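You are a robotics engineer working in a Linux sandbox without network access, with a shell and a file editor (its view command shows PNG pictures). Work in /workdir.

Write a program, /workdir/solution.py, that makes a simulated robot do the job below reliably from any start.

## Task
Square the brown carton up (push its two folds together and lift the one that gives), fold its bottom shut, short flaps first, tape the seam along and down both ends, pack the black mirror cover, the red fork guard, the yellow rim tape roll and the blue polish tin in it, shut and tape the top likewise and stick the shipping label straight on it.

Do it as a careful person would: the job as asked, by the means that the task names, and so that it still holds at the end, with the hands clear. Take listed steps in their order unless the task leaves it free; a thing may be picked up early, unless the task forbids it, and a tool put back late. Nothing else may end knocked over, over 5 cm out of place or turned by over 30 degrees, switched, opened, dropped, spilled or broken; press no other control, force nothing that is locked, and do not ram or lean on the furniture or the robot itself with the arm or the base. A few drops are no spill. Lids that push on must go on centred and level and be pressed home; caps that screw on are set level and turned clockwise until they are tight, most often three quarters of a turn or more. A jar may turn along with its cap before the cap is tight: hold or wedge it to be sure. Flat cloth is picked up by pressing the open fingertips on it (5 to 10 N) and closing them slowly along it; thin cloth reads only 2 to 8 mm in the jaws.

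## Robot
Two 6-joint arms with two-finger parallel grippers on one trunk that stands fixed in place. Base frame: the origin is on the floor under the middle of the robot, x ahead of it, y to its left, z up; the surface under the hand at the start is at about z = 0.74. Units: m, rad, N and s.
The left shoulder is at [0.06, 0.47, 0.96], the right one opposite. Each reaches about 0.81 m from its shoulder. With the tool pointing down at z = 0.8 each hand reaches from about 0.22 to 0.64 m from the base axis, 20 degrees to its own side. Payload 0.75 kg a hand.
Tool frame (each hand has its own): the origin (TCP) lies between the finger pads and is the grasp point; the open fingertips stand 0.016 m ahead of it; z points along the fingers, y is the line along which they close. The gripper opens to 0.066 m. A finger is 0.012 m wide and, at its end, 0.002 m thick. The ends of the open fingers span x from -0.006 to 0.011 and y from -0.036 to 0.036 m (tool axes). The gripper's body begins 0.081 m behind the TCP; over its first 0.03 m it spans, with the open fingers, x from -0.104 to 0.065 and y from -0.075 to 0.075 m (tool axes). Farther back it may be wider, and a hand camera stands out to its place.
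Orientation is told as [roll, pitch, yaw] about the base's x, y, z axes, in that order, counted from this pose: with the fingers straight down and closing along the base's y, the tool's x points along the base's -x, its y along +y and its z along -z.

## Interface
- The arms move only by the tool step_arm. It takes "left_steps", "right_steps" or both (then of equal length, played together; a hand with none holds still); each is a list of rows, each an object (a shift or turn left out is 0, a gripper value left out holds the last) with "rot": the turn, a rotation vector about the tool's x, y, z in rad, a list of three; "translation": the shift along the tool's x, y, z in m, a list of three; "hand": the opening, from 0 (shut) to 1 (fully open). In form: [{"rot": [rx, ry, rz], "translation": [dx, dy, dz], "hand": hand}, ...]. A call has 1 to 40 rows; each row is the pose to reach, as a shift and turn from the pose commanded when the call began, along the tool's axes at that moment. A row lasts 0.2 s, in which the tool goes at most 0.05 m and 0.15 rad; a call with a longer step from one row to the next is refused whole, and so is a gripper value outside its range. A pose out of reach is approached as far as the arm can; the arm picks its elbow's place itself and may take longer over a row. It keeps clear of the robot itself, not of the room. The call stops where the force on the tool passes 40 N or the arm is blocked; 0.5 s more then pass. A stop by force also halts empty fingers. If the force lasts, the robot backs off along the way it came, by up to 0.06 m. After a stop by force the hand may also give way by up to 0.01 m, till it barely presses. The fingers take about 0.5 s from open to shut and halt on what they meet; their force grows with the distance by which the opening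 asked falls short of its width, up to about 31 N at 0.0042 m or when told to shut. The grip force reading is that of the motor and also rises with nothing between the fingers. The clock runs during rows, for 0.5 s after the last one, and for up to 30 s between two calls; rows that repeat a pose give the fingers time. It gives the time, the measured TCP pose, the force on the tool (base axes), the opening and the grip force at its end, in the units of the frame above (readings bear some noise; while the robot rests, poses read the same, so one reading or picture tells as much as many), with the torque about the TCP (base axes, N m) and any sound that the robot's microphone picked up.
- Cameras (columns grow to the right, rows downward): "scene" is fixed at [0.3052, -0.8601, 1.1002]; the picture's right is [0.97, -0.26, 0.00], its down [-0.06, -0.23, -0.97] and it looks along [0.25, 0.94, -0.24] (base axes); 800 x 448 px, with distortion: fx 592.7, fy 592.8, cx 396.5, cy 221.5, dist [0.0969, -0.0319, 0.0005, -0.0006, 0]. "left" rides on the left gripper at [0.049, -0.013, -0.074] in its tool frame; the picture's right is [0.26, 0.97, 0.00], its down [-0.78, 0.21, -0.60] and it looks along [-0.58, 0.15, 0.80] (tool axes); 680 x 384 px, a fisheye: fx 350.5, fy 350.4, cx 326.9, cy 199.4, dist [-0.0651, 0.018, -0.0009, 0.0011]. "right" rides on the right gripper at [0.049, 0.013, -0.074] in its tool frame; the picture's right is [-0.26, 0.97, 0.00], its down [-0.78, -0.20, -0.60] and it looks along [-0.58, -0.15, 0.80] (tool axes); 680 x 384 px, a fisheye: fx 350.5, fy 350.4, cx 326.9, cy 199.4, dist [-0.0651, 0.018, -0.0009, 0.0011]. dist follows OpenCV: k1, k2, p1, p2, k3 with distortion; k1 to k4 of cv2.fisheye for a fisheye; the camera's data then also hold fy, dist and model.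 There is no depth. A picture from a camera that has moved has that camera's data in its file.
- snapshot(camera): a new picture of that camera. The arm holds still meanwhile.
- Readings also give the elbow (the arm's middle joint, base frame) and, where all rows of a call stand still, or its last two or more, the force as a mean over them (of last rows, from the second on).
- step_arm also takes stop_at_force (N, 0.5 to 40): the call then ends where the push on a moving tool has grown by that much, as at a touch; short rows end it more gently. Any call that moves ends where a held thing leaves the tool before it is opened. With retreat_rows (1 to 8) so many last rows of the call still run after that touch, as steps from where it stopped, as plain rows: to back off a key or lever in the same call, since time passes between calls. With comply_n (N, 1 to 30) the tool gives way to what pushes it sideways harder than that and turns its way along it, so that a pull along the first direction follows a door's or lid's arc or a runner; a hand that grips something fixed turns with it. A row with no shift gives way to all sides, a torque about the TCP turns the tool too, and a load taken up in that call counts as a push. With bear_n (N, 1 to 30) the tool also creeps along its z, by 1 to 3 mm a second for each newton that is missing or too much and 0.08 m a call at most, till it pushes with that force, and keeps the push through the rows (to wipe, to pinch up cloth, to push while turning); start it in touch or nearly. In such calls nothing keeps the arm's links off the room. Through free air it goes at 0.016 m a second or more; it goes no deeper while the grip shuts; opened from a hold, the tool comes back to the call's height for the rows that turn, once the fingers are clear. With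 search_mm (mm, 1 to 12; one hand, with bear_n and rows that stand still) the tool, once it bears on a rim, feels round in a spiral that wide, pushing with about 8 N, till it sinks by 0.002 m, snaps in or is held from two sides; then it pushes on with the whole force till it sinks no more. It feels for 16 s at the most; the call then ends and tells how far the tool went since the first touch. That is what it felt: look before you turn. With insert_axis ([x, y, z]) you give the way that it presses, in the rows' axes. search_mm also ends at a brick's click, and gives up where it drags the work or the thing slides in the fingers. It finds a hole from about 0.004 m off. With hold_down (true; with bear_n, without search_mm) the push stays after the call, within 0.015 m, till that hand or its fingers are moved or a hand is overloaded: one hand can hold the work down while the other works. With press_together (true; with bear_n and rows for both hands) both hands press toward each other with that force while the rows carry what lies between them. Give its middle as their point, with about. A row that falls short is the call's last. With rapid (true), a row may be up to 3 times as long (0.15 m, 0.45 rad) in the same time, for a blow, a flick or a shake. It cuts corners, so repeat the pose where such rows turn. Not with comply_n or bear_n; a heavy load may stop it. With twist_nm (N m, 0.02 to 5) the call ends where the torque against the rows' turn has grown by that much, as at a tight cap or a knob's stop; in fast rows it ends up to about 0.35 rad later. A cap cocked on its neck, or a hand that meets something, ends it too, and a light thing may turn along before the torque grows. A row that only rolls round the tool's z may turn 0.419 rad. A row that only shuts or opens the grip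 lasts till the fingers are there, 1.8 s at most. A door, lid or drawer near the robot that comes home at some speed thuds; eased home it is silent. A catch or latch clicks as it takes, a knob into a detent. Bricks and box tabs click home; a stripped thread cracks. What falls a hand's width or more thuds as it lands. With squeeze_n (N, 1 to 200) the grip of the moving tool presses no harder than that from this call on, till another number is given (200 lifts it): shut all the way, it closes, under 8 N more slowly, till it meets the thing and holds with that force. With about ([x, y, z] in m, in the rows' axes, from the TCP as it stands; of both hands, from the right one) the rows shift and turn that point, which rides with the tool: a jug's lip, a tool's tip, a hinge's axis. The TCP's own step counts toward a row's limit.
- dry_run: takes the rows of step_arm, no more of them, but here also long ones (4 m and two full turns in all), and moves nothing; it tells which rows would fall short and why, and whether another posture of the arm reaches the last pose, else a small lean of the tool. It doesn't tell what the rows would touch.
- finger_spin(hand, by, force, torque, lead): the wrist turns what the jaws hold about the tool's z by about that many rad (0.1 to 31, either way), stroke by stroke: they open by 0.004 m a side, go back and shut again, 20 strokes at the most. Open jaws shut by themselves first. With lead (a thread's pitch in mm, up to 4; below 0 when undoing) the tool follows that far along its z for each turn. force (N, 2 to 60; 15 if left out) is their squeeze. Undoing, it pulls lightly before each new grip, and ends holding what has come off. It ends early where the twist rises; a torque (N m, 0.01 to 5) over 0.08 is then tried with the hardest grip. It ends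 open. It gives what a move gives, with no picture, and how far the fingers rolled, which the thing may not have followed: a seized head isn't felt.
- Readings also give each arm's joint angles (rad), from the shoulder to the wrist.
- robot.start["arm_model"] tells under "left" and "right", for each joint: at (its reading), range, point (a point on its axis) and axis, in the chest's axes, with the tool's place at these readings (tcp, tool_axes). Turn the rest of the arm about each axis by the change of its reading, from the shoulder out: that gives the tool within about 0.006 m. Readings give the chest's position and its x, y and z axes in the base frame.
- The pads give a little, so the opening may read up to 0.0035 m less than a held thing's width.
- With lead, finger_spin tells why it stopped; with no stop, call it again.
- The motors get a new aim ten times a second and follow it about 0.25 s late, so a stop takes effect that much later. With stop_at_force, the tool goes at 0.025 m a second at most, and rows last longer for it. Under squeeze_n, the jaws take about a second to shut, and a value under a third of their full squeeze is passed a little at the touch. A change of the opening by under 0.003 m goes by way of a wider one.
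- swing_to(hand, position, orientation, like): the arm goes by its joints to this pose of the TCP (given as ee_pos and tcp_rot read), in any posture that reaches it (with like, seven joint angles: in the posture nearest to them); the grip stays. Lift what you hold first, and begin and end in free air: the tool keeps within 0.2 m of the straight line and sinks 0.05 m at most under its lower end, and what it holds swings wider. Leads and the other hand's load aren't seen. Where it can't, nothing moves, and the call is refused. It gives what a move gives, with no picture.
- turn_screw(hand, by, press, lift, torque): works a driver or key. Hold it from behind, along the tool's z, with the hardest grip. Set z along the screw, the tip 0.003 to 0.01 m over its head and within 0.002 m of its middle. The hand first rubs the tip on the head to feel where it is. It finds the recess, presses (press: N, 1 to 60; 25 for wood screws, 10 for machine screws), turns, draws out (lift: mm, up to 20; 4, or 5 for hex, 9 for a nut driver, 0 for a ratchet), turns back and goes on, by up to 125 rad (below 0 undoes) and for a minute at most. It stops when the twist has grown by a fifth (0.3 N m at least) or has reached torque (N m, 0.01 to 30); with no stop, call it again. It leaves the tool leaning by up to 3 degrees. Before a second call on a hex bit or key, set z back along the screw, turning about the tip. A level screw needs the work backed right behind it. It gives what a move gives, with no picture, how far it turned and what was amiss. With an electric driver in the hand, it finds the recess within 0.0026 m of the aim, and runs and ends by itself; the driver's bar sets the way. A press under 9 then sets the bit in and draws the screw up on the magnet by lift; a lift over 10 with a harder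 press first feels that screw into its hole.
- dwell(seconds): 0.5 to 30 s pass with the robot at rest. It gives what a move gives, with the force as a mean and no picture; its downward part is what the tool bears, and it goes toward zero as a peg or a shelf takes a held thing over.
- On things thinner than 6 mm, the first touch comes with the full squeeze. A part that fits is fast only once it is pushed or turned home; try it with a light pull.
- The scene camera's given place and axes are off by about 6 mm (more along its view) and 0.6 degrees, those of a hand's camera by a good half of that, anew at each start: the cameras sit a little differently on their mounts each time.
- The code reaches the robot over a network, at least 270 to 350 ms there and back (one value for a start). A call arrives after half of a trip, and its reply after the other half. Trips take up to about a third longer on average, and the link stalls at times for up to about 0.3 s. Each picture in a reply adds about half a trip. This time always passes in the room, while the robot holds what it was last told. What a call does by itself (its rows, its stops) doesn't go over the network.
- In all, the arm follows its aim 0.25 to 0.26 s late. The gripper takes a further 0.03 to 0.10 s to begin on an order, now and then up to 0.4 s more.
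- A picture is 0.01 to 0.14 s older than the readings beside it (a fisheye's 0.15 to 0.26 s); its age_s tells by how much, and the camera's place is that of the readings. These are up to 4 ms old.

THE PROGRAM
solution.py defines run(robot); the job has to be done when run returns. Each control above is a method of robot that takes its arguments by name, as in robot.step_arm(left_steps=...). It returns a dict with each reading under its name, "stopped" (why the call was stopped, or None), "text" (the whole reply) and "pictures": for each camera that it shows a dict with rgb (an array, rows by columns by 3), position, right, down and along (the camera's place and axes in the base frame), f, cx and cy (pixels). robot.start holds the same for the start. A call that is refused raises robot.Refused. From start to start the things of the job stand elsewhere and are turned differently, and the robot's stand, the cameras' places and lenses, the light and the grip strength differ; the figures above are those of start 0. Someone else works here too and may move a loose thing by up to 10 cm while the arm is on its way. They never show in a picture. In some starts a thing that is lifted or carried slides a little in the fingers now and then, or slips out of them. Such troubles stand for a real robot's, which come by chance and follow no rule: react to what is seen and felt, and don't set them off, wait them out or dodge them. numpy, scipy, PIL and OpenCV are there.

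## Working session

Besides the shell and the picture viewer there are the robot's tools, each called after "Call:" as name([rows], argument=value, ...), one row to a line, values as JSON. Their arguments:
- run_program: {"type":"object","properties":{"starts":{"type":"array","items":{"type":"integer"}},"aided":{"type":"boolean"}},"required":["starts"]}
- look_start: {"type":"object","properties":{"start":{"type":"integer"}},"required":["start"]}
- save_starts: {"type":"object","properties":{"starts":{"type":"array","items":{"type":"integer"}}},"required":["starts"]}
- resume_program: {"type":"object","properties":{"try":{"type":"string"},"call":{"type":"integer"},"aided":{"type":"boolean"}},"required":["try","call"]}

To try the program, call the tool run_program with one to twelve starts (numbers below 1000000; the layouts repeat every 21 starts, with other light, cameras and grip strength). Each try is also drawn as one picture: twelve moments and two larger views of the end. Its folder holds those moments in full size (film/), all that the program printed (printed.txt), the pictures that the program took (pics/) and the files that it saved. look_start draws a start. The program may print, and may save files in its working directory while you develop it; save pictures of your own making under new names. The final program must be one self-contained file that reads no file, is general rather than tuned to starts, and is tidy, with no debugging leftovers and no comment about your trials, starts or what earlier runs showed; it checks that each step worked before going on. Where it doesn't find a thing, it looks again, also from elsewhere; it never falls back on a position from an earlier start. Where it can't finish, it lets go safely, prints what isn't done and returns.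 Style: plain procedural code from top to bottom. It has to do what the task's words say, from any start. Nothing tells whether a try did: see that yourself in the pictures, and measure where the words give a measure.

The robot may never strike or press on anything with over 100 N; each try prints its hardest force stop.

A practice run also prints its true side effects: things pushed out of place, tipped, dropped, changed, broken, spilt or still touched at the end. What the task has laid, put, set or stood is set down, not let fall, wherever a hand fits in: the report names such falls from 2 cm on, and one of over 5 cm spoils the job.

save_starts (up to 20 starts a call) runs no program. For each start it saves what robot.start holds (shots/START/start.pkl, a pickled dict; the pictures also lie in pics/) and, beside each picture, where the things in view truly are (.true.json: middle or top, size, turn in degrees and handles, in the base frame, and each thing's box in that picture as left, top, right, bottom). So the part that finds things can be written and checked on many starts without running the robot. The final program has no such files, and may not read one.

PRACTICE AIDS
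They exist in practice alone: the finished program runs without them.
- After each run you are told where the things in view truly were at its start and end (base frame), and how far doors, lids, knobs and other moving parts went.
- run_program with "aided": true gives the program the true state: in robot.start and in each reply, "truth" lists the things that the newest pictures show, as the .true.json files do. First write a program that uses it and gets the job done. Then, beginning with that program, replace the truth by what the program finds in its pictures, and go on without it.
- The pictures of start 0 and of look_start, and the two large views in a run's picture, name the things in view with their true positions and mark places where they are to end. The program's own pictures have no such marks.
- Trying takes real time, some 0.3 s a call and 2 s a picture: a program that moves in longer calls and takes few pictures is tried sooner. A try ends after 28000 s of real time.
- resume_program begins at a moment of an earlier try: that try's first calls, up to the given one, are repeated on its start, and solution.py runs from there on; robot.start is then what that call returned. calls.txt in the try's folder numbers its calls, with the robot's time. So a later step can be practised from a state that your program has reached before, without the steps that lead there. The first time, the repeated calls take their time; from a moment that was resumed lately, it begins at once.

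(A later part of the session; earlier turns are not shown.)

```bash
cd /workdir && cat src/e_tape.py src/f_pack.py
```

```text
# ---------------------------------------------------------------- taping

def gun_grasp(gun, slope, lift=0.0, load=0.0, along=-0.036):
    """The right hand on the handle of the gun as it lies on the table, but turned by gun.twist."""
    point = gun.at + turn(Z, gun.angle) @ vec(along + min(0, gun.twist) / 2000, GUN_HANDLE[1], lift - 0.006)
    return point, turn(Z, gun.angle + gun.twist) @ inward(-X, slope) @ ROLLED, load * Z


def twisted(gun, *stages):
    """The gun with the least twist that keeps the wrist off its ends through these stages of gun_grasp."""
    options = [SimpleNamespace(**{**vars(gun), "twist": twist}) for twist in (0, -4, -8, -12, 4, 8, 12)]
    return max(options, key=lambda option: min(0.035, *map(joint_room, joint_path("right", [gun_grasp(option, *stage) for stage in stages], None))))


def unwinding(pose):
    """Poses that roll the right hand from `pose` to the side where it tapes, the way round that its last joint allows."""
    q = inverse("right", pose[:2])
    return [(*forward("right", np.r_[q[:5], angle]), pose[2]) for angle in np.linspace(q[5], -2.4, 2 + int(abs(q[5] + 2.4)))]


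def gun_frame(box, along, height, lean, side=0.0, cant=0.0):
    """The gun's roller and axes over the seam: so far from the far end and above the flaps, its handle leaning ahead."""
    nose = -leaning(Z, box.d, lean)
    roller = box.at + (along - LONG - CARD) * box.d + (height + CARD / 2) * Z + side * box.n
    return roller, np.column_stack([nose, np.cross(-box.n, nose), -box.n]) @ turn(Y, cant)


def gun_pose(held, frame, push=0 * Z):
    """The hand's pose that puts the gun into a frame with its roller pushing; `held` is the hand's pose in the gun's frame."""
    roller, axes = frame
    tcp, weight = roller + axes @ (held[0] - GUN_ROLLER), GUN_WEIGHT * Z
    return tcp, axes @ held[1], np.r_[push + weight, np.cross(roller - tcp, push) + np.cross(axes @ (0.03 * X - held[0]), weight)]


def settled_grip():
    """The hand's pose in the gun's frame, once the gun has swung in the fingers till its handle rests on the hand."""
    return vec(-0.0515, -0.0175, -0.0205), inward(-X, 42.5) @ ROLLED


def tip_over(gun):
    """Lay a gun that stands on its roll onto its plate, by a push high on the hub's side."""
    hub_side = level(gun.angle + 90)
    above, beside, over = (placed(TIP, tool_axes(-Z, hub_side), vec(*gun.at[:2], TABLE + z) + v * hub_side) for v, z in ((0.05, 0.16), (0.05, 0.08), (-0.04, 0.085)))
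    travel("right", above, beside, over)
    set_grip("right", 0)
    move("right", beside, over, pace=0.008, rest=2)


def take_gun(box):
    """Find the gun and lift it. Where it lies is its home, unless this hand has lost it there."""
    for _ in range(7):
        gun = seek("right", "tape gun", spot_gun, [(0.38, -0.27), (0.3, -0.36), (0.48, -0.36), (0.3, -0.14), (0.5, -0.14), (0.38, 0.1)], 0.33)
        if not gun.handle:
            tip_over(gun)
            continue
        if not state.gun_out and not (state.gun_home and np.linalg.norm(gun.at - state.gun_home.at) < 0.03):
            state.gun_home = gun
        near = np.clip(0.37 - gun.at[0], 0, 0.04)       # by the robot's stand it is taken upright and drawn out first
        grasp, out = (80 + 200 * near, 0), near - 0.036
        gun = twisted(gun, (80, 0.09), grasp, (80, 0.2, 0, out))
        raising = unwinding(gun_grasp(gun, 80, 0.2, GUN_WEIGHT, out))
        later = [gun_pose(settled_grip(), gun_frame(box, *stage)) for stage in ((-0.04, 0.09, 0, -0.08), (0, -0.05, 0), (0.24, -0.01, 58))]
        travel("right", gun_grasp(gun, 80, 0.09), gun_grasp(gun, *grasp), *raising, *later)
        move("right", gun_grasp(gun, 80, 0.07), grip=1, rest=1)
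        if not still_there(see("right"), gun.handle):
            continue
        move("right", gun_grasp(gun, *grasp), pace=0.012)
        state.gun_out = True
        set_grip("right", 0, squeeze_n=12)
        lifting = [gun_grasp(gun, *stage, out) for stage in ((grasp[0], 0.004, 0), (80, 0.04, 2), (80, 0.15, GUN_WEIGHT))]
        if holds("right") and move("right", *lifting, pace=0.012, rest=2):
            set_grip("right", 0, squeeze_n=200)
            if holds("right") and move("right", *raising):
                return
        if holds("right"):
            return_gun()
        set_grip("right", 1, squeeze_n=200)
    raise Trouble("the tape gun could not be picked up")


def return_gun():
    """Lay the gun down at its home."""
    gun = twisted(state.gun_home, (70, 0.22), (70, 0.11), (72, 0))
    went = move("right", *unwinding(gun_grasp(gun, 70, 0.22, GUN_WEIGHT, -0.04))[::-1], gun_grasp(gun, 70, 0.11, GUN_WEIGHT, -0.04))
    if holds("right"):
        set_grip("right", 0, squeeze_n=14)
        move("right", gun_grasp(gun, 72, 0.04, 2, -0.04), gun_grasp(gun, 72, 0, 0, -0.04), pace=0.01, rest=1)
    state.gun_out = not went
    set_grip("right", 1, squeeze_n=200)
    back = shifted(aim("right"), -0.06 * aim("right")[1][:, 2])
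    move("right", back, gun_grasp(gun, 72, 0.17, 0, -0.04))


def sight_gun(held):
    """The hand's pose in the gun's frame as the left camera sees it, or None; it should be about `held`."""
    tcp, R = where("right")

    def moved(x):
        axes = R @ held[1].T
        return tcp + axes @ (GUN_ROLLER - held[0] + vec(x[0], 0, x[1])), axes @ turn(Y, x[2])

    def shape(x):
        roller, axes = moved(x)
        roll, nose = drum(GUN_ROLL, 0.053, 0.024), drum(GUN_ROLLER, 0.0125, 0.024)
        return [roller + (solid - GUN_ROLLER) @ axes.T for solid in (roll, np.vstack([nose, drum(GUN_ROLL - 0.04 * Y, 0.012, 0.024)]))]

    view = see("left")
    for shift in (0, 0.025, -0.025):
        x = fit_shape([view], shape, [0, shift, np.degrees(-shift / 0.19)], [0.04, 0.05, 12], is_tape)
        if x is not None:
            roller, axes = moved(x)
            return GUN_ROLLER + axes.T @ (tcp - roller), axes.T @ R
    return None


def straddle_pose(box, lift, push=0.0, along=0.06, yaw=0.0):
    """The open left hand on both long flaps, astride the seam near the near end."""
    return *placed(CAMERA_EDGE, inward(level(box.angle + yaw), 50), box.at + along * box.d + (lift + CARD / 2) * Z), -push * Z


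def steady_pose(box, lift, push=0.0, side=0.055):
    """The open left hand on the left flap, clear of the gun's way."""
    return *placed(CAMERA_EDGE, inward(box.n, 35), box.at + side * box.n + (lift + CARD / 2) * Z), -push * Z


def lay_tape(box):
    """Roll one strip up the far end, along the seam and down the near end, and cut it, while the left hand holds the carton."""
    def roll(*stages, pace=0.01):
        poses = [gun_pose(held, gun_frame(box, *stage), push) for push, *stage in stages]
        return move("right", *poses, pace=pace, rest=2) and holds("right")

    held, free, d, end = settled_grip(), 0 * Z, box.d, 2 * (LONG + CARD)
    travel("left", straddle_pose(box, 0.11), straddle_pose(box, 0), steady_pose(box, 0))
    move("left", straddle_pose(box, 0.06), grip=1)
    move("left", straddle_pose(box, 0, 3), straddle_pose(box, 0, 16), pace=0.012)
    over = (-0.035, 0.035, 6)
    laid = roll((free, -0.04, 0.09, 0, -0.08), (free, *over), pace=0.03)
    for _ in range(2):
        seen = laid and sight_gun(held)
        held, laid = seen or held, bool(seen)
        laid = laid and roll((free, *over))
    laid = (laid and roll((free, -0.03, -0.046, 0), pace=0.02)
            and roll((5 * d, 0.005, -0.042, 0), (5 * d, 0.005, 0, 2), (free, 0.008, 0.004, 4), (free, 0.008, 0.022, 6), (free, 0.018, 0.02, 6))
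            and roll((d - 5 * Z, 0.02, 0.013, 6), (-5 * Z, 0.08, 0.013, 8)))
    move("left", straddle_pose(box, 0), straddle_pose(box, 0.03, 0, 0.08), pace=0.01)
    if laid:
        move("left", shifted(straddle_pose(box, 0.04, 0, 0.06, -45), 0.09 * box.n), steady_pose(box, 0.03, 0, 0.07))
        move("left", steady_pose(box, 0), steady_pose(box, 0, 18), pace=0.012)
        laid = (roll((-5 * Z, 0.15, 0.013, 40), (-5 * Z, end - 0.03, 0.013, 58, 0.003), (-5 * Z, end - 0.003, 0.013, 58, 0.003))
                and roll((-Z, end + 0.028, 0.014, 58, 0.005), (free, end + 0.028, -0.008, 58, 0.007, CANT))
                and roll((-4.5 * d, end + 0.008, -0.008, 58, 0.007, CANT), (-4.5 * d, end + 0.008, -0.041, 58, 0.005, CANT))
                and roll((-4.5 * d, end + 0.008, -0.041, 36, 0.005, CANT))
                and roll((free, end + 0.035, -0.041, 36, 0.005, CANT), (free, end + 0.035, 0.05, 36)))
        move("left", steady_pose(box, 0), steady_pose(box, 0.1, 0, 0.12))
    if not laid:
        move("right", (*shifted(aim("right"), 0.09 * Z), GUN_WEIGHT * Z * holds("right")), pace=0.015)
    move("right", (*shifted(aim("right"), -0.2 * box.n + 0.04 * Z), GUN_WEIGHT * Z * holds("right")))


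def shows_tape(view, middles, across):
    """Whether a strip through these points is more orange than the card beside it, nearly all the way."""
    pixels = np.array([project(view, middles + v * across) for v in (-0.05, -0.012, -0.006, 0.006, 0.012, 0.05)])
    tone = sample(view.tone, pixels, -9.0)
    orange = np.where(tone[..., 2] > HIDDEN, tone[..., 0] - tone[..., 1], np.inf)
    strip, card = np.median(orange[1:-1], 0), np.minimum(orange[0], orange[-1])
    seen = np.isfinite(strip + card)
    return seen.mean() > 0.5 and (strip > card + 0.15)[seen].mean() > 0.85


def is_taped(box):
    """Look whether tape runs along the seam and down both ends."""
    if box.flaps[2:].min() < 70:
        return False
    for hand, s, azimuth in (("left", 1, -65), ("right", -1, 135)):
        end = box.at + s * box.d * (LONG + CARD)
        view, = look_at(end - s * 0.02 * box.d, {hand: azimuth}, 52, 0.24)
        if not (shows_tape(view, np.linspace(end - 0.008 * Z, end - 0.03 * Z, 12), box.n)
                and shows_tape(view, np.linspace(end - s * 0.008 * box.d, box.at, 30) + CARD / 2 * Z, box.n)):
            return False
    return True


def tape_seam(box):
    """Tape the folded flaps shut and put the gun back."""
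    for _ in range(4):
        take_gun(box)
        lay_tape(box)
        if holds("right"):
            return_gun()
        box = refind(box, [90, 90, 80, 80])
        if is_taped(box):
            break
    else:
        raise Trouble("the tape does not lie along the seam and down both ends")
    if state.gun_out:
        take_gun(box)
        return_gun()
    return box


# ---------------------------------------------------------------- packing

def clearance(pose, points):
    """How far the hand stays from some points."""
    local = (points - pose[0]) @ pose[1]
    return min(np.linalg.norm(np.maximum(np.maximum(low - local, local - high), 0), axis=1).min() for low, high in HAND_BLOCKS)


def plan_grasp(box, thing, offset, ways, placing):
    """The poses that take a thing off the table: the grasp, drawn back along the fingers, and high above."""
    solids = standing_shape(numbers(box), box.at[2])
    points = np.concatenate([np.linspace(a, b, 12) for solid in solids for a, b in combinations(solid, 2)])
    plans = []
    for lean, x in product((20, 30, 40), ways):
        grasp = vec(*(thing.at - offset * x)[:2], TABLE + 0.022), inward(x, 90 - lean)
        back = shifted(grasp, -0.08 * grasp[1][:, 2])
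        poses = [grasp, back, (vec(*back[0][:2], 0.96), back[1])]
        clear = min(clearance(between(a, b, t), points) for a, b in zip(poses, poses[1:]) for t in (0, 0.3, 0.6))
        plans.append((min(clear, 0.02) * 5 + min(room("left", poses + placing)[0], 0.15) - 0.002 * lean + 0.001 * (x @ box.n), poses))
    return max(plans, key=lambda plan: plan[0])[1]


def lies_inside(box, test):
    """Look whether a thing of this colour lies in the open carton."""
    view, = look_at(vec(*box.at[:2], UPRIGHT - 0.05), {"left": box.angle + 90}, 85, 0.34)
    return any(p.length > 0.035 and abs((p.at - box.at) @ box.d) < LONG and abs((p.at - box.at) @ box.n) < SHORT for p in patches(view, test, 0.77))


def pack_one(box, name, test, size, offset, along, roll, height):
    """Take one thing off the table and set it down in the carton, `along` from its middle toward the near end."""
    R = turn(box.n, roll) @ inward(box.n, 70)
    inside = vec(*box.at[:2], height) + along * box.d - 0.025 * box.n
    above = inside - 0.25 * along * box.d
    placing = [(vec(*above[:2], 0.96), R), (above + 0.01 * Z, R), (inside, R)]
    places = [(0.34, 0.34), (0.5, 0.44), (0.56, 0.25), (0.36, 0.52), (0.62, 0.08), (0.66, 0.42), (0.3, 0.2), (0.42, 0.22), (0.55, 0.56)]
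    for _ in range(5):
        thing = seek("left", name, lambda view: spot(view, test, TABLE + size[2] / 2, *size[:2], on_table), places, 0.185 + 0.65 * size[0])
        ways = [thing.along, -thing.along] if offset else [level(a) for a in range(0, 360, 20)]
        grasp, back, high = plan_grasp(box, thing, offset, ways, placing)
        travel("left", high, back, grasp, back, high, *placing)
        move("left", back, grip=1, rest=1)
        if not still_there(see("left"), thing):
            continue
        move("left", grasp, pace=0.01, rest=1)
        set_grip("left", 0, squeeze_n=15)
        if holds("left") and move("left", back, pace=0.015) and move("left", high, placing[0]) and holds("left"):
            move("left", *placing[1:], pace=0.015, rest=1)
            if holds("left") and where("left")[0][2] < UPRIGHT - 0.035:
                set_grip("left", min(1.0, (width("left") + 0.012) / OPENING), squeeze_n=200)
                move("left", shifted(placing[1], 0.01 * Z), placing[0], pace=0.02)
                return
        move("left", (vec(*aim("left")[0][:2], 0.96), aim("left")[1]), pace=0.02)
        if holds("left"):
            move("left", high, back, grasp, pace=0.02)
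        set_grip("left", 1, squeeze_n=200)
        if lies_inside(box, test):
            return
    raise Trouble(f"the {name} could not be put in")


def pack(box):
    """Put the long things across the carton's ends, the roll between them and the tin on the roll."""
    park("right")
    pack_one(box, "mirror cover", is_black, (0.102, 0.049, 0.03), 0.012, 0.042, 12, 0.779)
    pack_one(box, "fork guard", is_red, (0.13, 0.042, 0.025), 0.024, -0.06, -25, 0.778)
    pack_one(box, "rim tape roll", is_yellow, (0.056, 0.056, 0.02), 0.0, -0.01, 0, 0.776)
    pack_one(box, "polish tin", is_blue, (0.056, 0.056, 0.028), 0.0, -0.01, 0, 0.792)
    return refind(box)


# ---------------------------------------------------------------- the label

def tab_pose(point, along, slope):
    """The right fingertips at a point, pointing along the label and closing from above and below."""
    return placed(TIP, tool_axes(leaning(along, -Z, slope), np.cross(Z, along)), point)


def spot_label(view):
    return spot(view, is_white, 0.815, 0.114, 0.076)


def take_label(laying):
    """Pinch the end of the label that stands out of its feeder and lift it off."""
    for _ in range(3):
        label = seek("right", "label", spot_label, [(0.58, -0.22), (0.68, -0.24), (0.56, -0.34), (0.56, -0.1), (0.45, -0.25)], 0.26)
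        along = label.along * np.sign(label.along[0])
        front, inside, high = (tab_pose(label.at + (u - 0.057) * along + z * Z, along, 40) for u, z in ((-0.015, 0.003), (0.012, 0.003), (0, 0.14)))
        travel("right", shifted(front, 0.07 * Z), front, inside, high, laying)
        move("right", shifted(front, 0.05 * Z), grip=0.5, rest=1)
        if not share_of(is_white, see("right"), label, 0.7) > 0.5:
            continue
        move("right", front, inside, pace=0.008, rest=1)
        set_grip("right", 0)
        return move("right", shifted(inside, 0.04 * Z), high, pace=0.008)
    raise Trouble("the label could not be taken")


def held_label(x, pose):
    """Corners of the label in the hand; x holds how far it stands out, its shift to the side, its turn and how it droops."""
    tip, side, along = pose[0] + pose[1] @ TIP, pose[1][:, 0], pose[1][:, 2]
    along, side = leaning(along, side, x[2]), leaning(side, -along, x[2])
    down = np.cross(along, side) * np.sign(np.cross(along, side) @ -Z)
    start = tip + x[1] * side
    return np.array([start + x[0] * t * leaning(along, down, x[3] * t ** 0.5) + s * 0.038 * side for t in (0.15, 0.55, 1) for s in (1, -1)])


def dab_pose(box, point, lift, push=0.0):
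    """The left fingertips on the label, one beside the other along the seam."""
    return *placed(CAMERA_EDGE, inward(box.n, 65), point + lift * Z), -push * Z


def stick_label(box):
    """Lay the label along the right long flap, its far end first, and press it on all over."""
    middle, along = box.at - 0.036 * box.n + CARD / 2 * Z, -box.d
    hover = tab_pose(middle - 0.025 * along + 0.105 * Z, along, 32)
    park("left")
    for _ in range(3):
        take_label(hover)
        move("right", hover, rest=1)
        views = look_at(middle + 0.02 * along + 0.06 * Z, {"left": box.angle + 130}, 50, 0.24)
        x = fit_shape(views, lambda x: [held_label(x, where("right"))], [0.107, 0, 0, 13], [0.015, 0.025, 12, 4], is_white)
        if x is not None:
            break
        set_grip("right", 1)
    else:
        raise Trouble("the label does not stay in the fingers")

    def laying(height, back=0.0):
        reach = np.sqrt((x[0] - 0.001) ** 2 - min(height, 0.072) ** 2) + back
        point = middle + (0.057 - reach) * along - x[1] * np.cross(Z, along) + height * Z
        return placed(TIP, tab_pose(point, along, 32)[1] @ turn(Y, -x[2]), point)

    far = middle + 0.035 * along
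    travel("left", dab_pose(box, far + 0.09 * box.n, 0.08), dab_pose(box, far, 0))
    move("right", *[laying(height) for height in (0.09, 0.075, 0.06, 0.045, 0.025, 0.012)], pace=0.008, rest=1)
    move("left", dab_pose(box, far, 0.03), grip=0)
    move("left", dab_pose(box, far, 0), dab_pose(box, far, 0, 5), pace=0.012, rest=1)
    set_grip("right", 0.15)
    move("right", laying(0.016, 0.015), laying(0.032, 0.035), pace=0.006)
    move("right", tab_pose(middle - 0.09 * along - 0.03 * box.n + 0.11 * Z, along, 55))
    move("left", dab_pose(box, far, 0), dab_pose(box, far, 0.02), pace=0.012)
    move("left", dab_pose(box, far + 0.12 * box.n, 0.06))
    park("right")
    move("left", dab_pose(box, middle, 0.02), grip=0.4)
    spots = [middle + u * along + v * box.n for v in (0, -0.026, 0.026) for u in (0.029, 0, -0.029)]
    move("left", *[dab_pose(box, at, *stage) for at in spots for stage in ((0.015,), (0, 1), (0, 7), (0, 7), (0,), (0.015,))], pace=0.012)
    view, = look_at(middle, {"left": -70}, 70, 0.26)
    label = spot(view, is_white, middle[2], 0.114, 0.076)
    if not label or np.linalg.norm(label.at - middle) > 0.03 or abs(label.along @ box.n) > 0.1:
        raise Trouble("the label does not lie straight on the carton")
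```

```bash
cd /workdir && cat src/c_find.py
```

```text
# ---------------------------------------------------------------- shapes in pictures

def block(middle, a, b, c):
    """Corners of a block with the half edges a, b and c."""
    return middle + np.array(list(product((1, -1), repeat=3))) @ np.array([a, b, c])


def drum(middle, radius, half):
    """Points on the rims of a cylinder that stands along z."""
    return middle + np.array([radius * level(a) + s * half * Z for a in range(0, 360, 20) for s in (1, -1)])


def outline(view, solids):
    """Dots on the outline of some convex solids, as (weights of their corners, direction, outward side)."""
    corners = np.concatenate(solids)
    seen = (corners - view.pose[0]) @ view.pose[1]
    flat = (seen[:, :2] / np.maximum(seen[:, 2:], 0.02)).astype(np.float32)
    ends = np.cumsum([len(solid) for solid in solids])
    hulls = [end - len(solid) + cv2.convexHull(flat[end - len(solid):end], returnPoints=False).ravel() for solid, end in zip(solids, ends)]
    dots, pick = [], np.eye(len(corners))
    for hull in hulls:
        for i, j in zip(hull, np.roll(hull, -1)):
            length, out = np.linalg.norm(corners[j] - corners[i]), unit((flat[j] - flat[i])[::-1] * vec(1, -1))
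            for t in np.linspace(0, 1, 2 * round(length / 0.005) + 1)[1::2]:
                weights = (1 - t) * pick[i] + t * pick[j]
                spot = weights @ seen
                beside = tuple(spot[:2] / max(spot[2], 0.02) + 0.008 * out)
                if all(cv2.pointPolygonTest(flat[other], beside, False) < 0 for other in hulls):
                    dots.append((weights, (corners[j] - corners[i]) / length, view.pose[1][:, :2] @ out))
    return [np.array(column) for column in zip(*dots)]


def rim_of(test):
    """An edge strength for find_edges: the step in colour where `test` ceases to hold."""
    def strength(rgb, tone):
        inside, outside = test(tone), ~test(tone) & (tone[..., 2] > HIDDEN)
        step = ahead(rgb, -4) - ahead(rgb, 4)
        slope = (fall(rgb) * step).sum(2) / (np.linalg.norm(step, axis=2) + 1)
        return slope / 6 * (ahead(inside, -3) & ahead(inside, -5) & ahead(outside, 3) & ahead(outside, 5))
    return strength


def agreement(views, solids, test):
    """The share of the solids' outline along which the pictures show the right colour inside and another outside."""
    good = bad = dots = 0
    for view in views:
        weights, _, out = outline(view, solids)
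        points = weights @ np.concatenate(solids)
        middle = project(view, points)
        step = project(view, points + out * 1e-4) - middle
        step *= 4 / np.linalg.norm(step, axis=1, keepdims=True)
        inside, outside = sample(view.tone, np.array([middle - step, middle + step]), -9.0)
        good += (test(inside) & ~test(outside) & (outside[:, 2] > HIDDEN)).sum()
        over_table = on_level(view, middle + step, TABLE)[:, 0] > NEAR_EDGE      # the floor may have the colour of card
        bad += (test(outside) & over_table | ~test(inside) & (inside[:, 2] > -0.7)).sum()
        dots += len(points)
    return good / max(good + bad, 0.3 * dots)


def softened(errors):
    """Errors whose squares grow only in proportion when they are large."""
    return errors / (1 + errors ** 2) ** 0.25


def fit_shape(views, shape, start, spread, test):
    """The numbers x, near `start`, for which the solids shape(x) match the pictures, or None."""
    def errors(x):
        corners = np.concatenate(shape(x))
        return np.concatenate([misfit(v, dots[0] @ corners, e) for v, dots, e in zip(views, outlines, edges)])

    x, spread = np.array(start, float), np.array(spread, float)
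    for reach in (36, 20, 10, 5, 3):
        outlines = [outline(v, shape(x)) for v in views]
        edges = [find_edges(v, (dots[0] @ np.concatenate(shape(x)), *dots[1:]), reach, rim_of(test)) for v, dots in zip(views, outlines)]
        x = least_squares(lambda x: np.r_[softened(errors(x) / 2), 3 * (x - start) / spread], x, x_scale=spread, max_nfev=8).x
    return x if agreement(views, shape(x), test) > 0.68 else None


def patches(view, test, z):
    """Each patch of a colour that shows whole, laid on the level z: its middle, the way it is longest, its length and its width."""
    mask = cv2.morphologyEx(test(view.tone).astype(np.uint8), cv2.MORPH_OPEN, np.ones((3, 3)))
    mask = cv2.morphologyEx(mask, cv2.MORPH_CLOSE, np.ones((5, 5)))
    unseen = cv2.dilate((view.tone[..., 2] <= HIDDEN).astype(np.uint8), np.ones((5, 5)), borderValue=1)
    found = []
    for contour in cv2.findContours(mask, cv2.RETR_EXTERNAL, cv2.CHAIN_APPROX_NONE)[0]:
        pixels = contour[:, 0]
        if len(pixels) > 40 and unseen[pixels[:, 1], pixels[:, 0]].mean() < 0.06:
            points = on_level(view, pixels, z)
            (x, y), sides, angle = cv2.minAreaRect(points[:, :2].astype(np.float32))
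            found.append(SimpleNamespace(at=vec(x, y, z), along=level(angle + 90 * (sides[1] > sides[0])), length=max(sides), width=min(sides),
                                         points=points))
    return [patch for patch in found if 0.18 < patch.at[0] < 0.85 and abs(patch.at[1]) < 0.68]


def share_of(test, view, patch, scale):
    """The share of a patch's outline, scaled about its middle, where the picture shows a colour; not a number where little of it is in view."""
    tone = sample(view.tone, project(view, patch.at + scale * (patch.points - patch.at))[None], -9.0)[0]
    seen = tone[:, 2] > HIDDEN
    return test(tone[seen]).mean() if seen.sum() > 10 else np.nan


# ---------------------------------------------------------------- the carton

def standing_shape(x, rim):
    """Solids of the standing carton; x holds its place, heading and skew, then the near, far, left and right flaps' angles."""
    at, d, n = vec(x[0], x[1], rim), level(x[2]), level(x[2] - 90 + x[3])
    down = Z * (TABLE - rim) / 2
    solids = [np.vstack([block(at + down, d * LONG, n * (SHORT + CARD), down), block(at + down, d * (LONG + CARD), n * SHORT, down)])]
    for angle, out, hinge, side in zip(x[4:], (d, -d, n, -n), (LONG, LONG, SHORT, SHORT), (n * 0.0715, n * 0.0715, d * 0.102, d * 0.102)):
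        up = leaning(Z, -out, angle)
        middle = at + out * (hinge + CARD / 2) + up * FLAP / 2 - Z * CARD * (hinge == LONG)
        solids.append(block(middle, up * FLAP / 2, side, leaning(out, Z, angle) * CARD / 2))
    return solids


def lying_shape(x):
    """The carton lying on a long wall; x holds the place that it had when flat and how far its walls are raised."""
    u = level(x[2])
    left, rise = vec(x[0], x[1], TABLE) + 0.179 * u, 0.148 * leaning(-u, Z, x[3])
    edge = np.array([left, left - 0.21 * u, left - 0.21 * u + rise, left + rise])
    edge = np.vstack([edge, edge + 0.007 * Z])
    return [np.vstack([edge + s * 0.125 * np.cross(u, Z) for s in (1, -1)])]


def carton_at(x, y, angle, rim, flaps, skew=0.0):
    """The standing carton: the middle of its rim, the ways to its near end and to its left side, and its flaps' angles."""
    top = rim + FLAP * np.cos(np.radians(min(np.abs(flaps).min(), 90)))
    return SimpleNamespace(at=vec(x, y, rim), d=level(angle), n=level(angle - 90), angle=angle, skew=skew, flaps=np.array(flaps, float), top=top)


def numbers(box):
    return np.r_[box.at[:2], box.angle, box.skew, box.flaps]


def fit_standing(views, box):
    """The carton as the pictures show it, near where `box` says, or None."""
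    spread = np.r_[0.06, 0.06, 25, 15, np.where(np.abs(box.flaps) < 5, 2, 15)]
    x = fit_shape(views, lambda x: standing_shape(x, box.at[2]), numbers(box), spread, is_carton)
    return None if x is None else carton_at(*x[:3], box.at[2], x[4:], x[3])


def see(hand):
    return hide_fingers(look(hand), width(hand))


def sight(hand, target, azimuth, elevation, distance):
    """A pose within reach from which the hand's camera looks at `target`, as nearly as may be in the given way."""
    at, axes = nominal_mount(hand)
    home = heading(target - vec(0.06, 0.47 * SIDE[hand], 0))
    poses = []
    for drawn, lowered, roll in product((0, 0.5, 1), (0, 12, 24), (0, 30, -30, 60, -60, 90, -90, 130, -130, 180)):
        ahead_of = level(azimuth + drawn * wrap(home - azimuth))
        along = leaning(ahead_of, -Z, elevation - lowered)
        R = turn(along, roll) @ tool_axes(along, -ahead_of) @ tool_axes(axes[:, 2], X).T
        pose = placed(at, R, target - distance * along)
        poses.append((min(room(hand, [pose])[0] - 0.12, 5 * headroom(pose) - 0.05), pose))
        if poses[-1][0] > 0:
            break
    return max(poses, key=lambda scored: scored[0])[1]


def look_at(target, azimuths, elevation, distance):
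    """Pictures of a place, one from each hand named in `azimuths`, with the fingers open."""
    for hand, azimuth in azimuths.items():
        travel(hand, sight(hand, target, azimuth, elevation, distance))
    go({hand: [aim(hand)] for hand in azimuths}, dict.fromkeys(azimuths, 1), rest=2)
    return [see(hand) for hand in azimuths]


def find_standing(box):
    """Look at the standing carton, which should be about as `box` says, though its flaps may not. Gives it as it is, or None."""
    state.box, at = box, box.at
    others = [[short, short, left, right] for short in (88, 40) for left, right in ((45, 45), (0, 0), (-35, -35), (45, -10), (-10, 45))]
    for attempt, (azimuth, distance) in enumerate(((65, 0.38), (40, 0.42), (90, 0.42))):
        views = look_at(vec(*at[:2], box.at[2] - 0.02), {"left": -azimuth, "right": azimuth}, 48, distance)
        found = fit_standing(views, box)
        if not found:
            rough = rough_place(views, TABLE + 0.05, (LONG + 0.01, SHORT + 0.01), box.angle + np.arange(-60, 61, 4))
            at = at if rough is None else rough
            found = rough is not None and fit_standing(views, carton_at(*rough, box.at[2], box.flaps, box.skew))
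        if not found and attempt and box.flaps.any():
            guesses = [carton_at(*box.at[:2], box.angle, box.at[2], flaps, box.skew) for flaps in others]
            guesses.sort(key=lambda guess: -agreement(views, standing_shape(numbers(guess), box.at[2]), is_carton))
            found = next(filter(None, (fit_standing(views, guess) for guess in guesses[:3])), None)
        if found:
            state.box = found
            return found
    return None


def refind(box, flaps=None):
    found = find_standing(box if flaps is None else carton_at(*box.at[:2], box.angle, box.at[2], flaps))
    if not found:
        raise Trouble("the carton does not stand as it should")
    return found


def fit_lying(views, place):
    return fit_shape(views, lying_shape, place, [0.06, 0.06, 25, 12], is_carton)


def find_lying(place):
    """Look for the carton lying on a long wall, about at `place`. Gives its place and how far its walls are raised, or None."""
    at = place
    for azimuth in (65, 30, 90):
        views = look_at(vec(*at[:2], TABLE), {"left": -azimuth, "right": azimuth}, 52, 0.42)
        for raised in (2, 25, 55, 90):
            half = LONG + SHORT * level(raised)[0]
            rough = rough_place(views, TABLE + 0.005 + SHORT * level(raised)[1], (half, 0.125), range(30, 151, 3))
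            if rough is not None:
                at = rough
                found = fit_lying(views, np.r_[rough[:2] + (half - 0.179) * level(rough[2])[:2], rough[2], raised])
                if found is not None:
                    return np.r_[found[:3], found[3] if found[3] > 6 else 2]
    return None


def free_table(place):
    """A map of how far each spot of the table is from the nearest thing, the flat carton at `place` apart."""
    dx, dy = np.meshgrid(MAP_X - place[0], MAP_Y - place[1], indexing="ij")
    a, b = level(place[2])[:2]
    under = (np.abs(dx * a + dy * b) < 0.195) & (np.abs(dy * a - dx * b) < 0.14)
    free = cv2.morphologyEx((survey(state.views, is_carton, TABLE)[1] | under).astype(np.uint8), cv2.MORPH_CLOSE, np.ones((3, 3)))
    return CELL * (cv2.distanceTransform(free, cv2.DIST_L2, 5) - cv2.distanceTransform(1 - free, cv2.DIST_L2, 5))


def roomiest(free, places, corners, enough):
    """Of some places (x, y, heading), best first, the one that leaves an outline the most room, up to `enough`."""
    edge = np.concatenate([np.linspace(a, b, 16) for a, b in zip(corners, np.roll(corners, 1, axis=0))])

    def score(place):
        x, y = (edge @ turn(Z, place[2]).T)[:, :2].T + np.array(place)[:2, None]
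        spare = free[np.searchsorted(MAP_X, x - CELL / 2), np.searchsorted(MAP_Y, y - CELL / 2)].min()
        return min(spare, enough) - 0.2 * np.linalg.norm(np.subtract(place, places[0]) * vec(1, 1, 0.002))
    return max(places, key=score)


# ---------------------------------------------------------------- the other things

def is_black(tone):
    tint = np.hypot(tone[..., 0] - 0.28, tone[..., 1] - 0.15)
    return (tone[..., 2] < np.where(tint < 0.19, -0.4, -1.15)) & (tint < 0.5) & (tone[..., 2] > HIDDEN)


def is_red(tone):
    return (tone[..., 0] > 1.1) & (tone[..., 1] > -0.1)


def is_reddish(tone):
    """Red, though it may glare."""
    return (tone[..., 0] > 0.5) & (tone[..., 1] > 0.02)


def is_yellow(tone):
    return (tone[..., 0] > 0.25) & (tone[..., 0] < 0.6) & (tone[..., 1] < -0.55) & (tone[..., 2] > HIDDEN)


def is_blue(tone):
    return (tone[..., 0] < 0.1) & (tone[..., 1] > 0.55)


def is_white(tone):
    return (np.hypot(tone[..., 0] - 0.25, tone[..., 1] - 0.14) < 0.15) & (tone[..., 2] > 0.05)


def is_tape(tone):
    return (tone[..., 0] > 0.52) & (tone[..., 0] < 1.1) & (tone[..., 1] < -0.28)


def spot(view, test, z, length, breadth, allowed=lambda view, patch: patch.at[1] > -0.48):
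    """The patch of this colour that has about this length and breadth, or None."""
    fitting = [p for p in patches(view, test, z) if -0.015 < p.length - length < 0.025 and -0.018 < p.width - breadth < 0.03 and allowed(view, p)]
    return min(fitting, key=lambda p: abs(p.length - length) + abs(p.width - breadth), default=None)


def on_table(view, patch):
    """Whether a patch has bare table round it, on the left arm's side."""
    return patch.at[1] > -0.12 and share_of(is_table, view, patch, 1.5) > 0.45


def spot_gun(view):
    """The tape gun lying on its side, by the red hub of its roll and its red handle, or else standing, or None."""
    hub = spot(view, is_red, 0.794, 0.066, 0.066)
    handles = [p for p in patches(view, is_reddish, 0.769) if 0.11 < p.length < 0.16 and p.width < 0.05]
    for handle in handles if hub else ():
        angle = heading(hub.at - handle.at) - heading(GUN_ROLL - GUN_HANDLE)
        if abs(np.linalg.norm((hub.at - handle.at)[:2]) - np.linalg.norm(GUN_ROLL - GUN_HANDLE)) < 0.012 and abs(wrap(heading(handle.along) - angle, 180)) < 10:
            return SimpleNamespace(at=vec(*hub.at[:2], 0.769) - turn(Z, angle) @ GUN_ROLL, angle=angle, handle=handle)
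    return spot_standing_gun(view)


def spot_standing_gun(view):
    """The roll of a gun that has fallen and stands on it, by the tape from there to its nose and the red handle behind, or None."""
    def tape_with_glare(tone):
        return cv2.morphologyEx(is_tape(tone).astype(np.uint8), cv2.MORPH_CLOSE, np.ones((31, 31)))

    for tape, s in product(patches(view, tape_with_glare, 0.825), (1, -1)):
        nose = s * tape.along
        behind = SimpleNamespace(at=tape.at - (tape.length / 2 + 0.03) * nose, points=tape.points - (tape.length / 2 + 0.03) * nose)
        if 0.12 < tape.length < 0.22 and 0.035 < tape.width < 0.075 and share_of(is_reddish, view, behind, 0.15) > 0.5:
            return SimpleNamespace(at=tape.at - (tape.length / 2 - 0.05) * nose, angle=heading(nose), handle=None)
    return None


def seek(hand, what, spotter, places, distance):
    """Find a thing and measure it from close above: first where it was last seen, then from above each of some places."""
    def from_above(target, far, elevation=80):
        state.views += look_at(target, {hand: heading(target - vec(0.06, 0.47 * SIDE[hand], 0))}, elevation, far)
        return spotter(state.views[-1])

    for place in [None] + places:
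        known = from_above(vec(*place, TABLE), 0.38) if place else next(filter(None, map(spotter, state.views[::-1])), None)
        far = distance
        for elevation in (80, 80, 68, 88) if known else ():
            thing = from_above(known.at, far, elevation)
            if thing and np.linalg.norm((thing.at - known.at)[:2]) < 0.03:
                return thing
            known, far = (thing, distance) if thing else (known, min(far + 0.07, 0.42))
    raise Trouble(f"the {what} was not found")


def still_there(view, patch):
    """Whether no bare table shows where a patch was."""
    return share_of(lambda tone: is_table(tone) & (tone[..., 2] > -0.65), view, patch, 0.7) < 0.12
```

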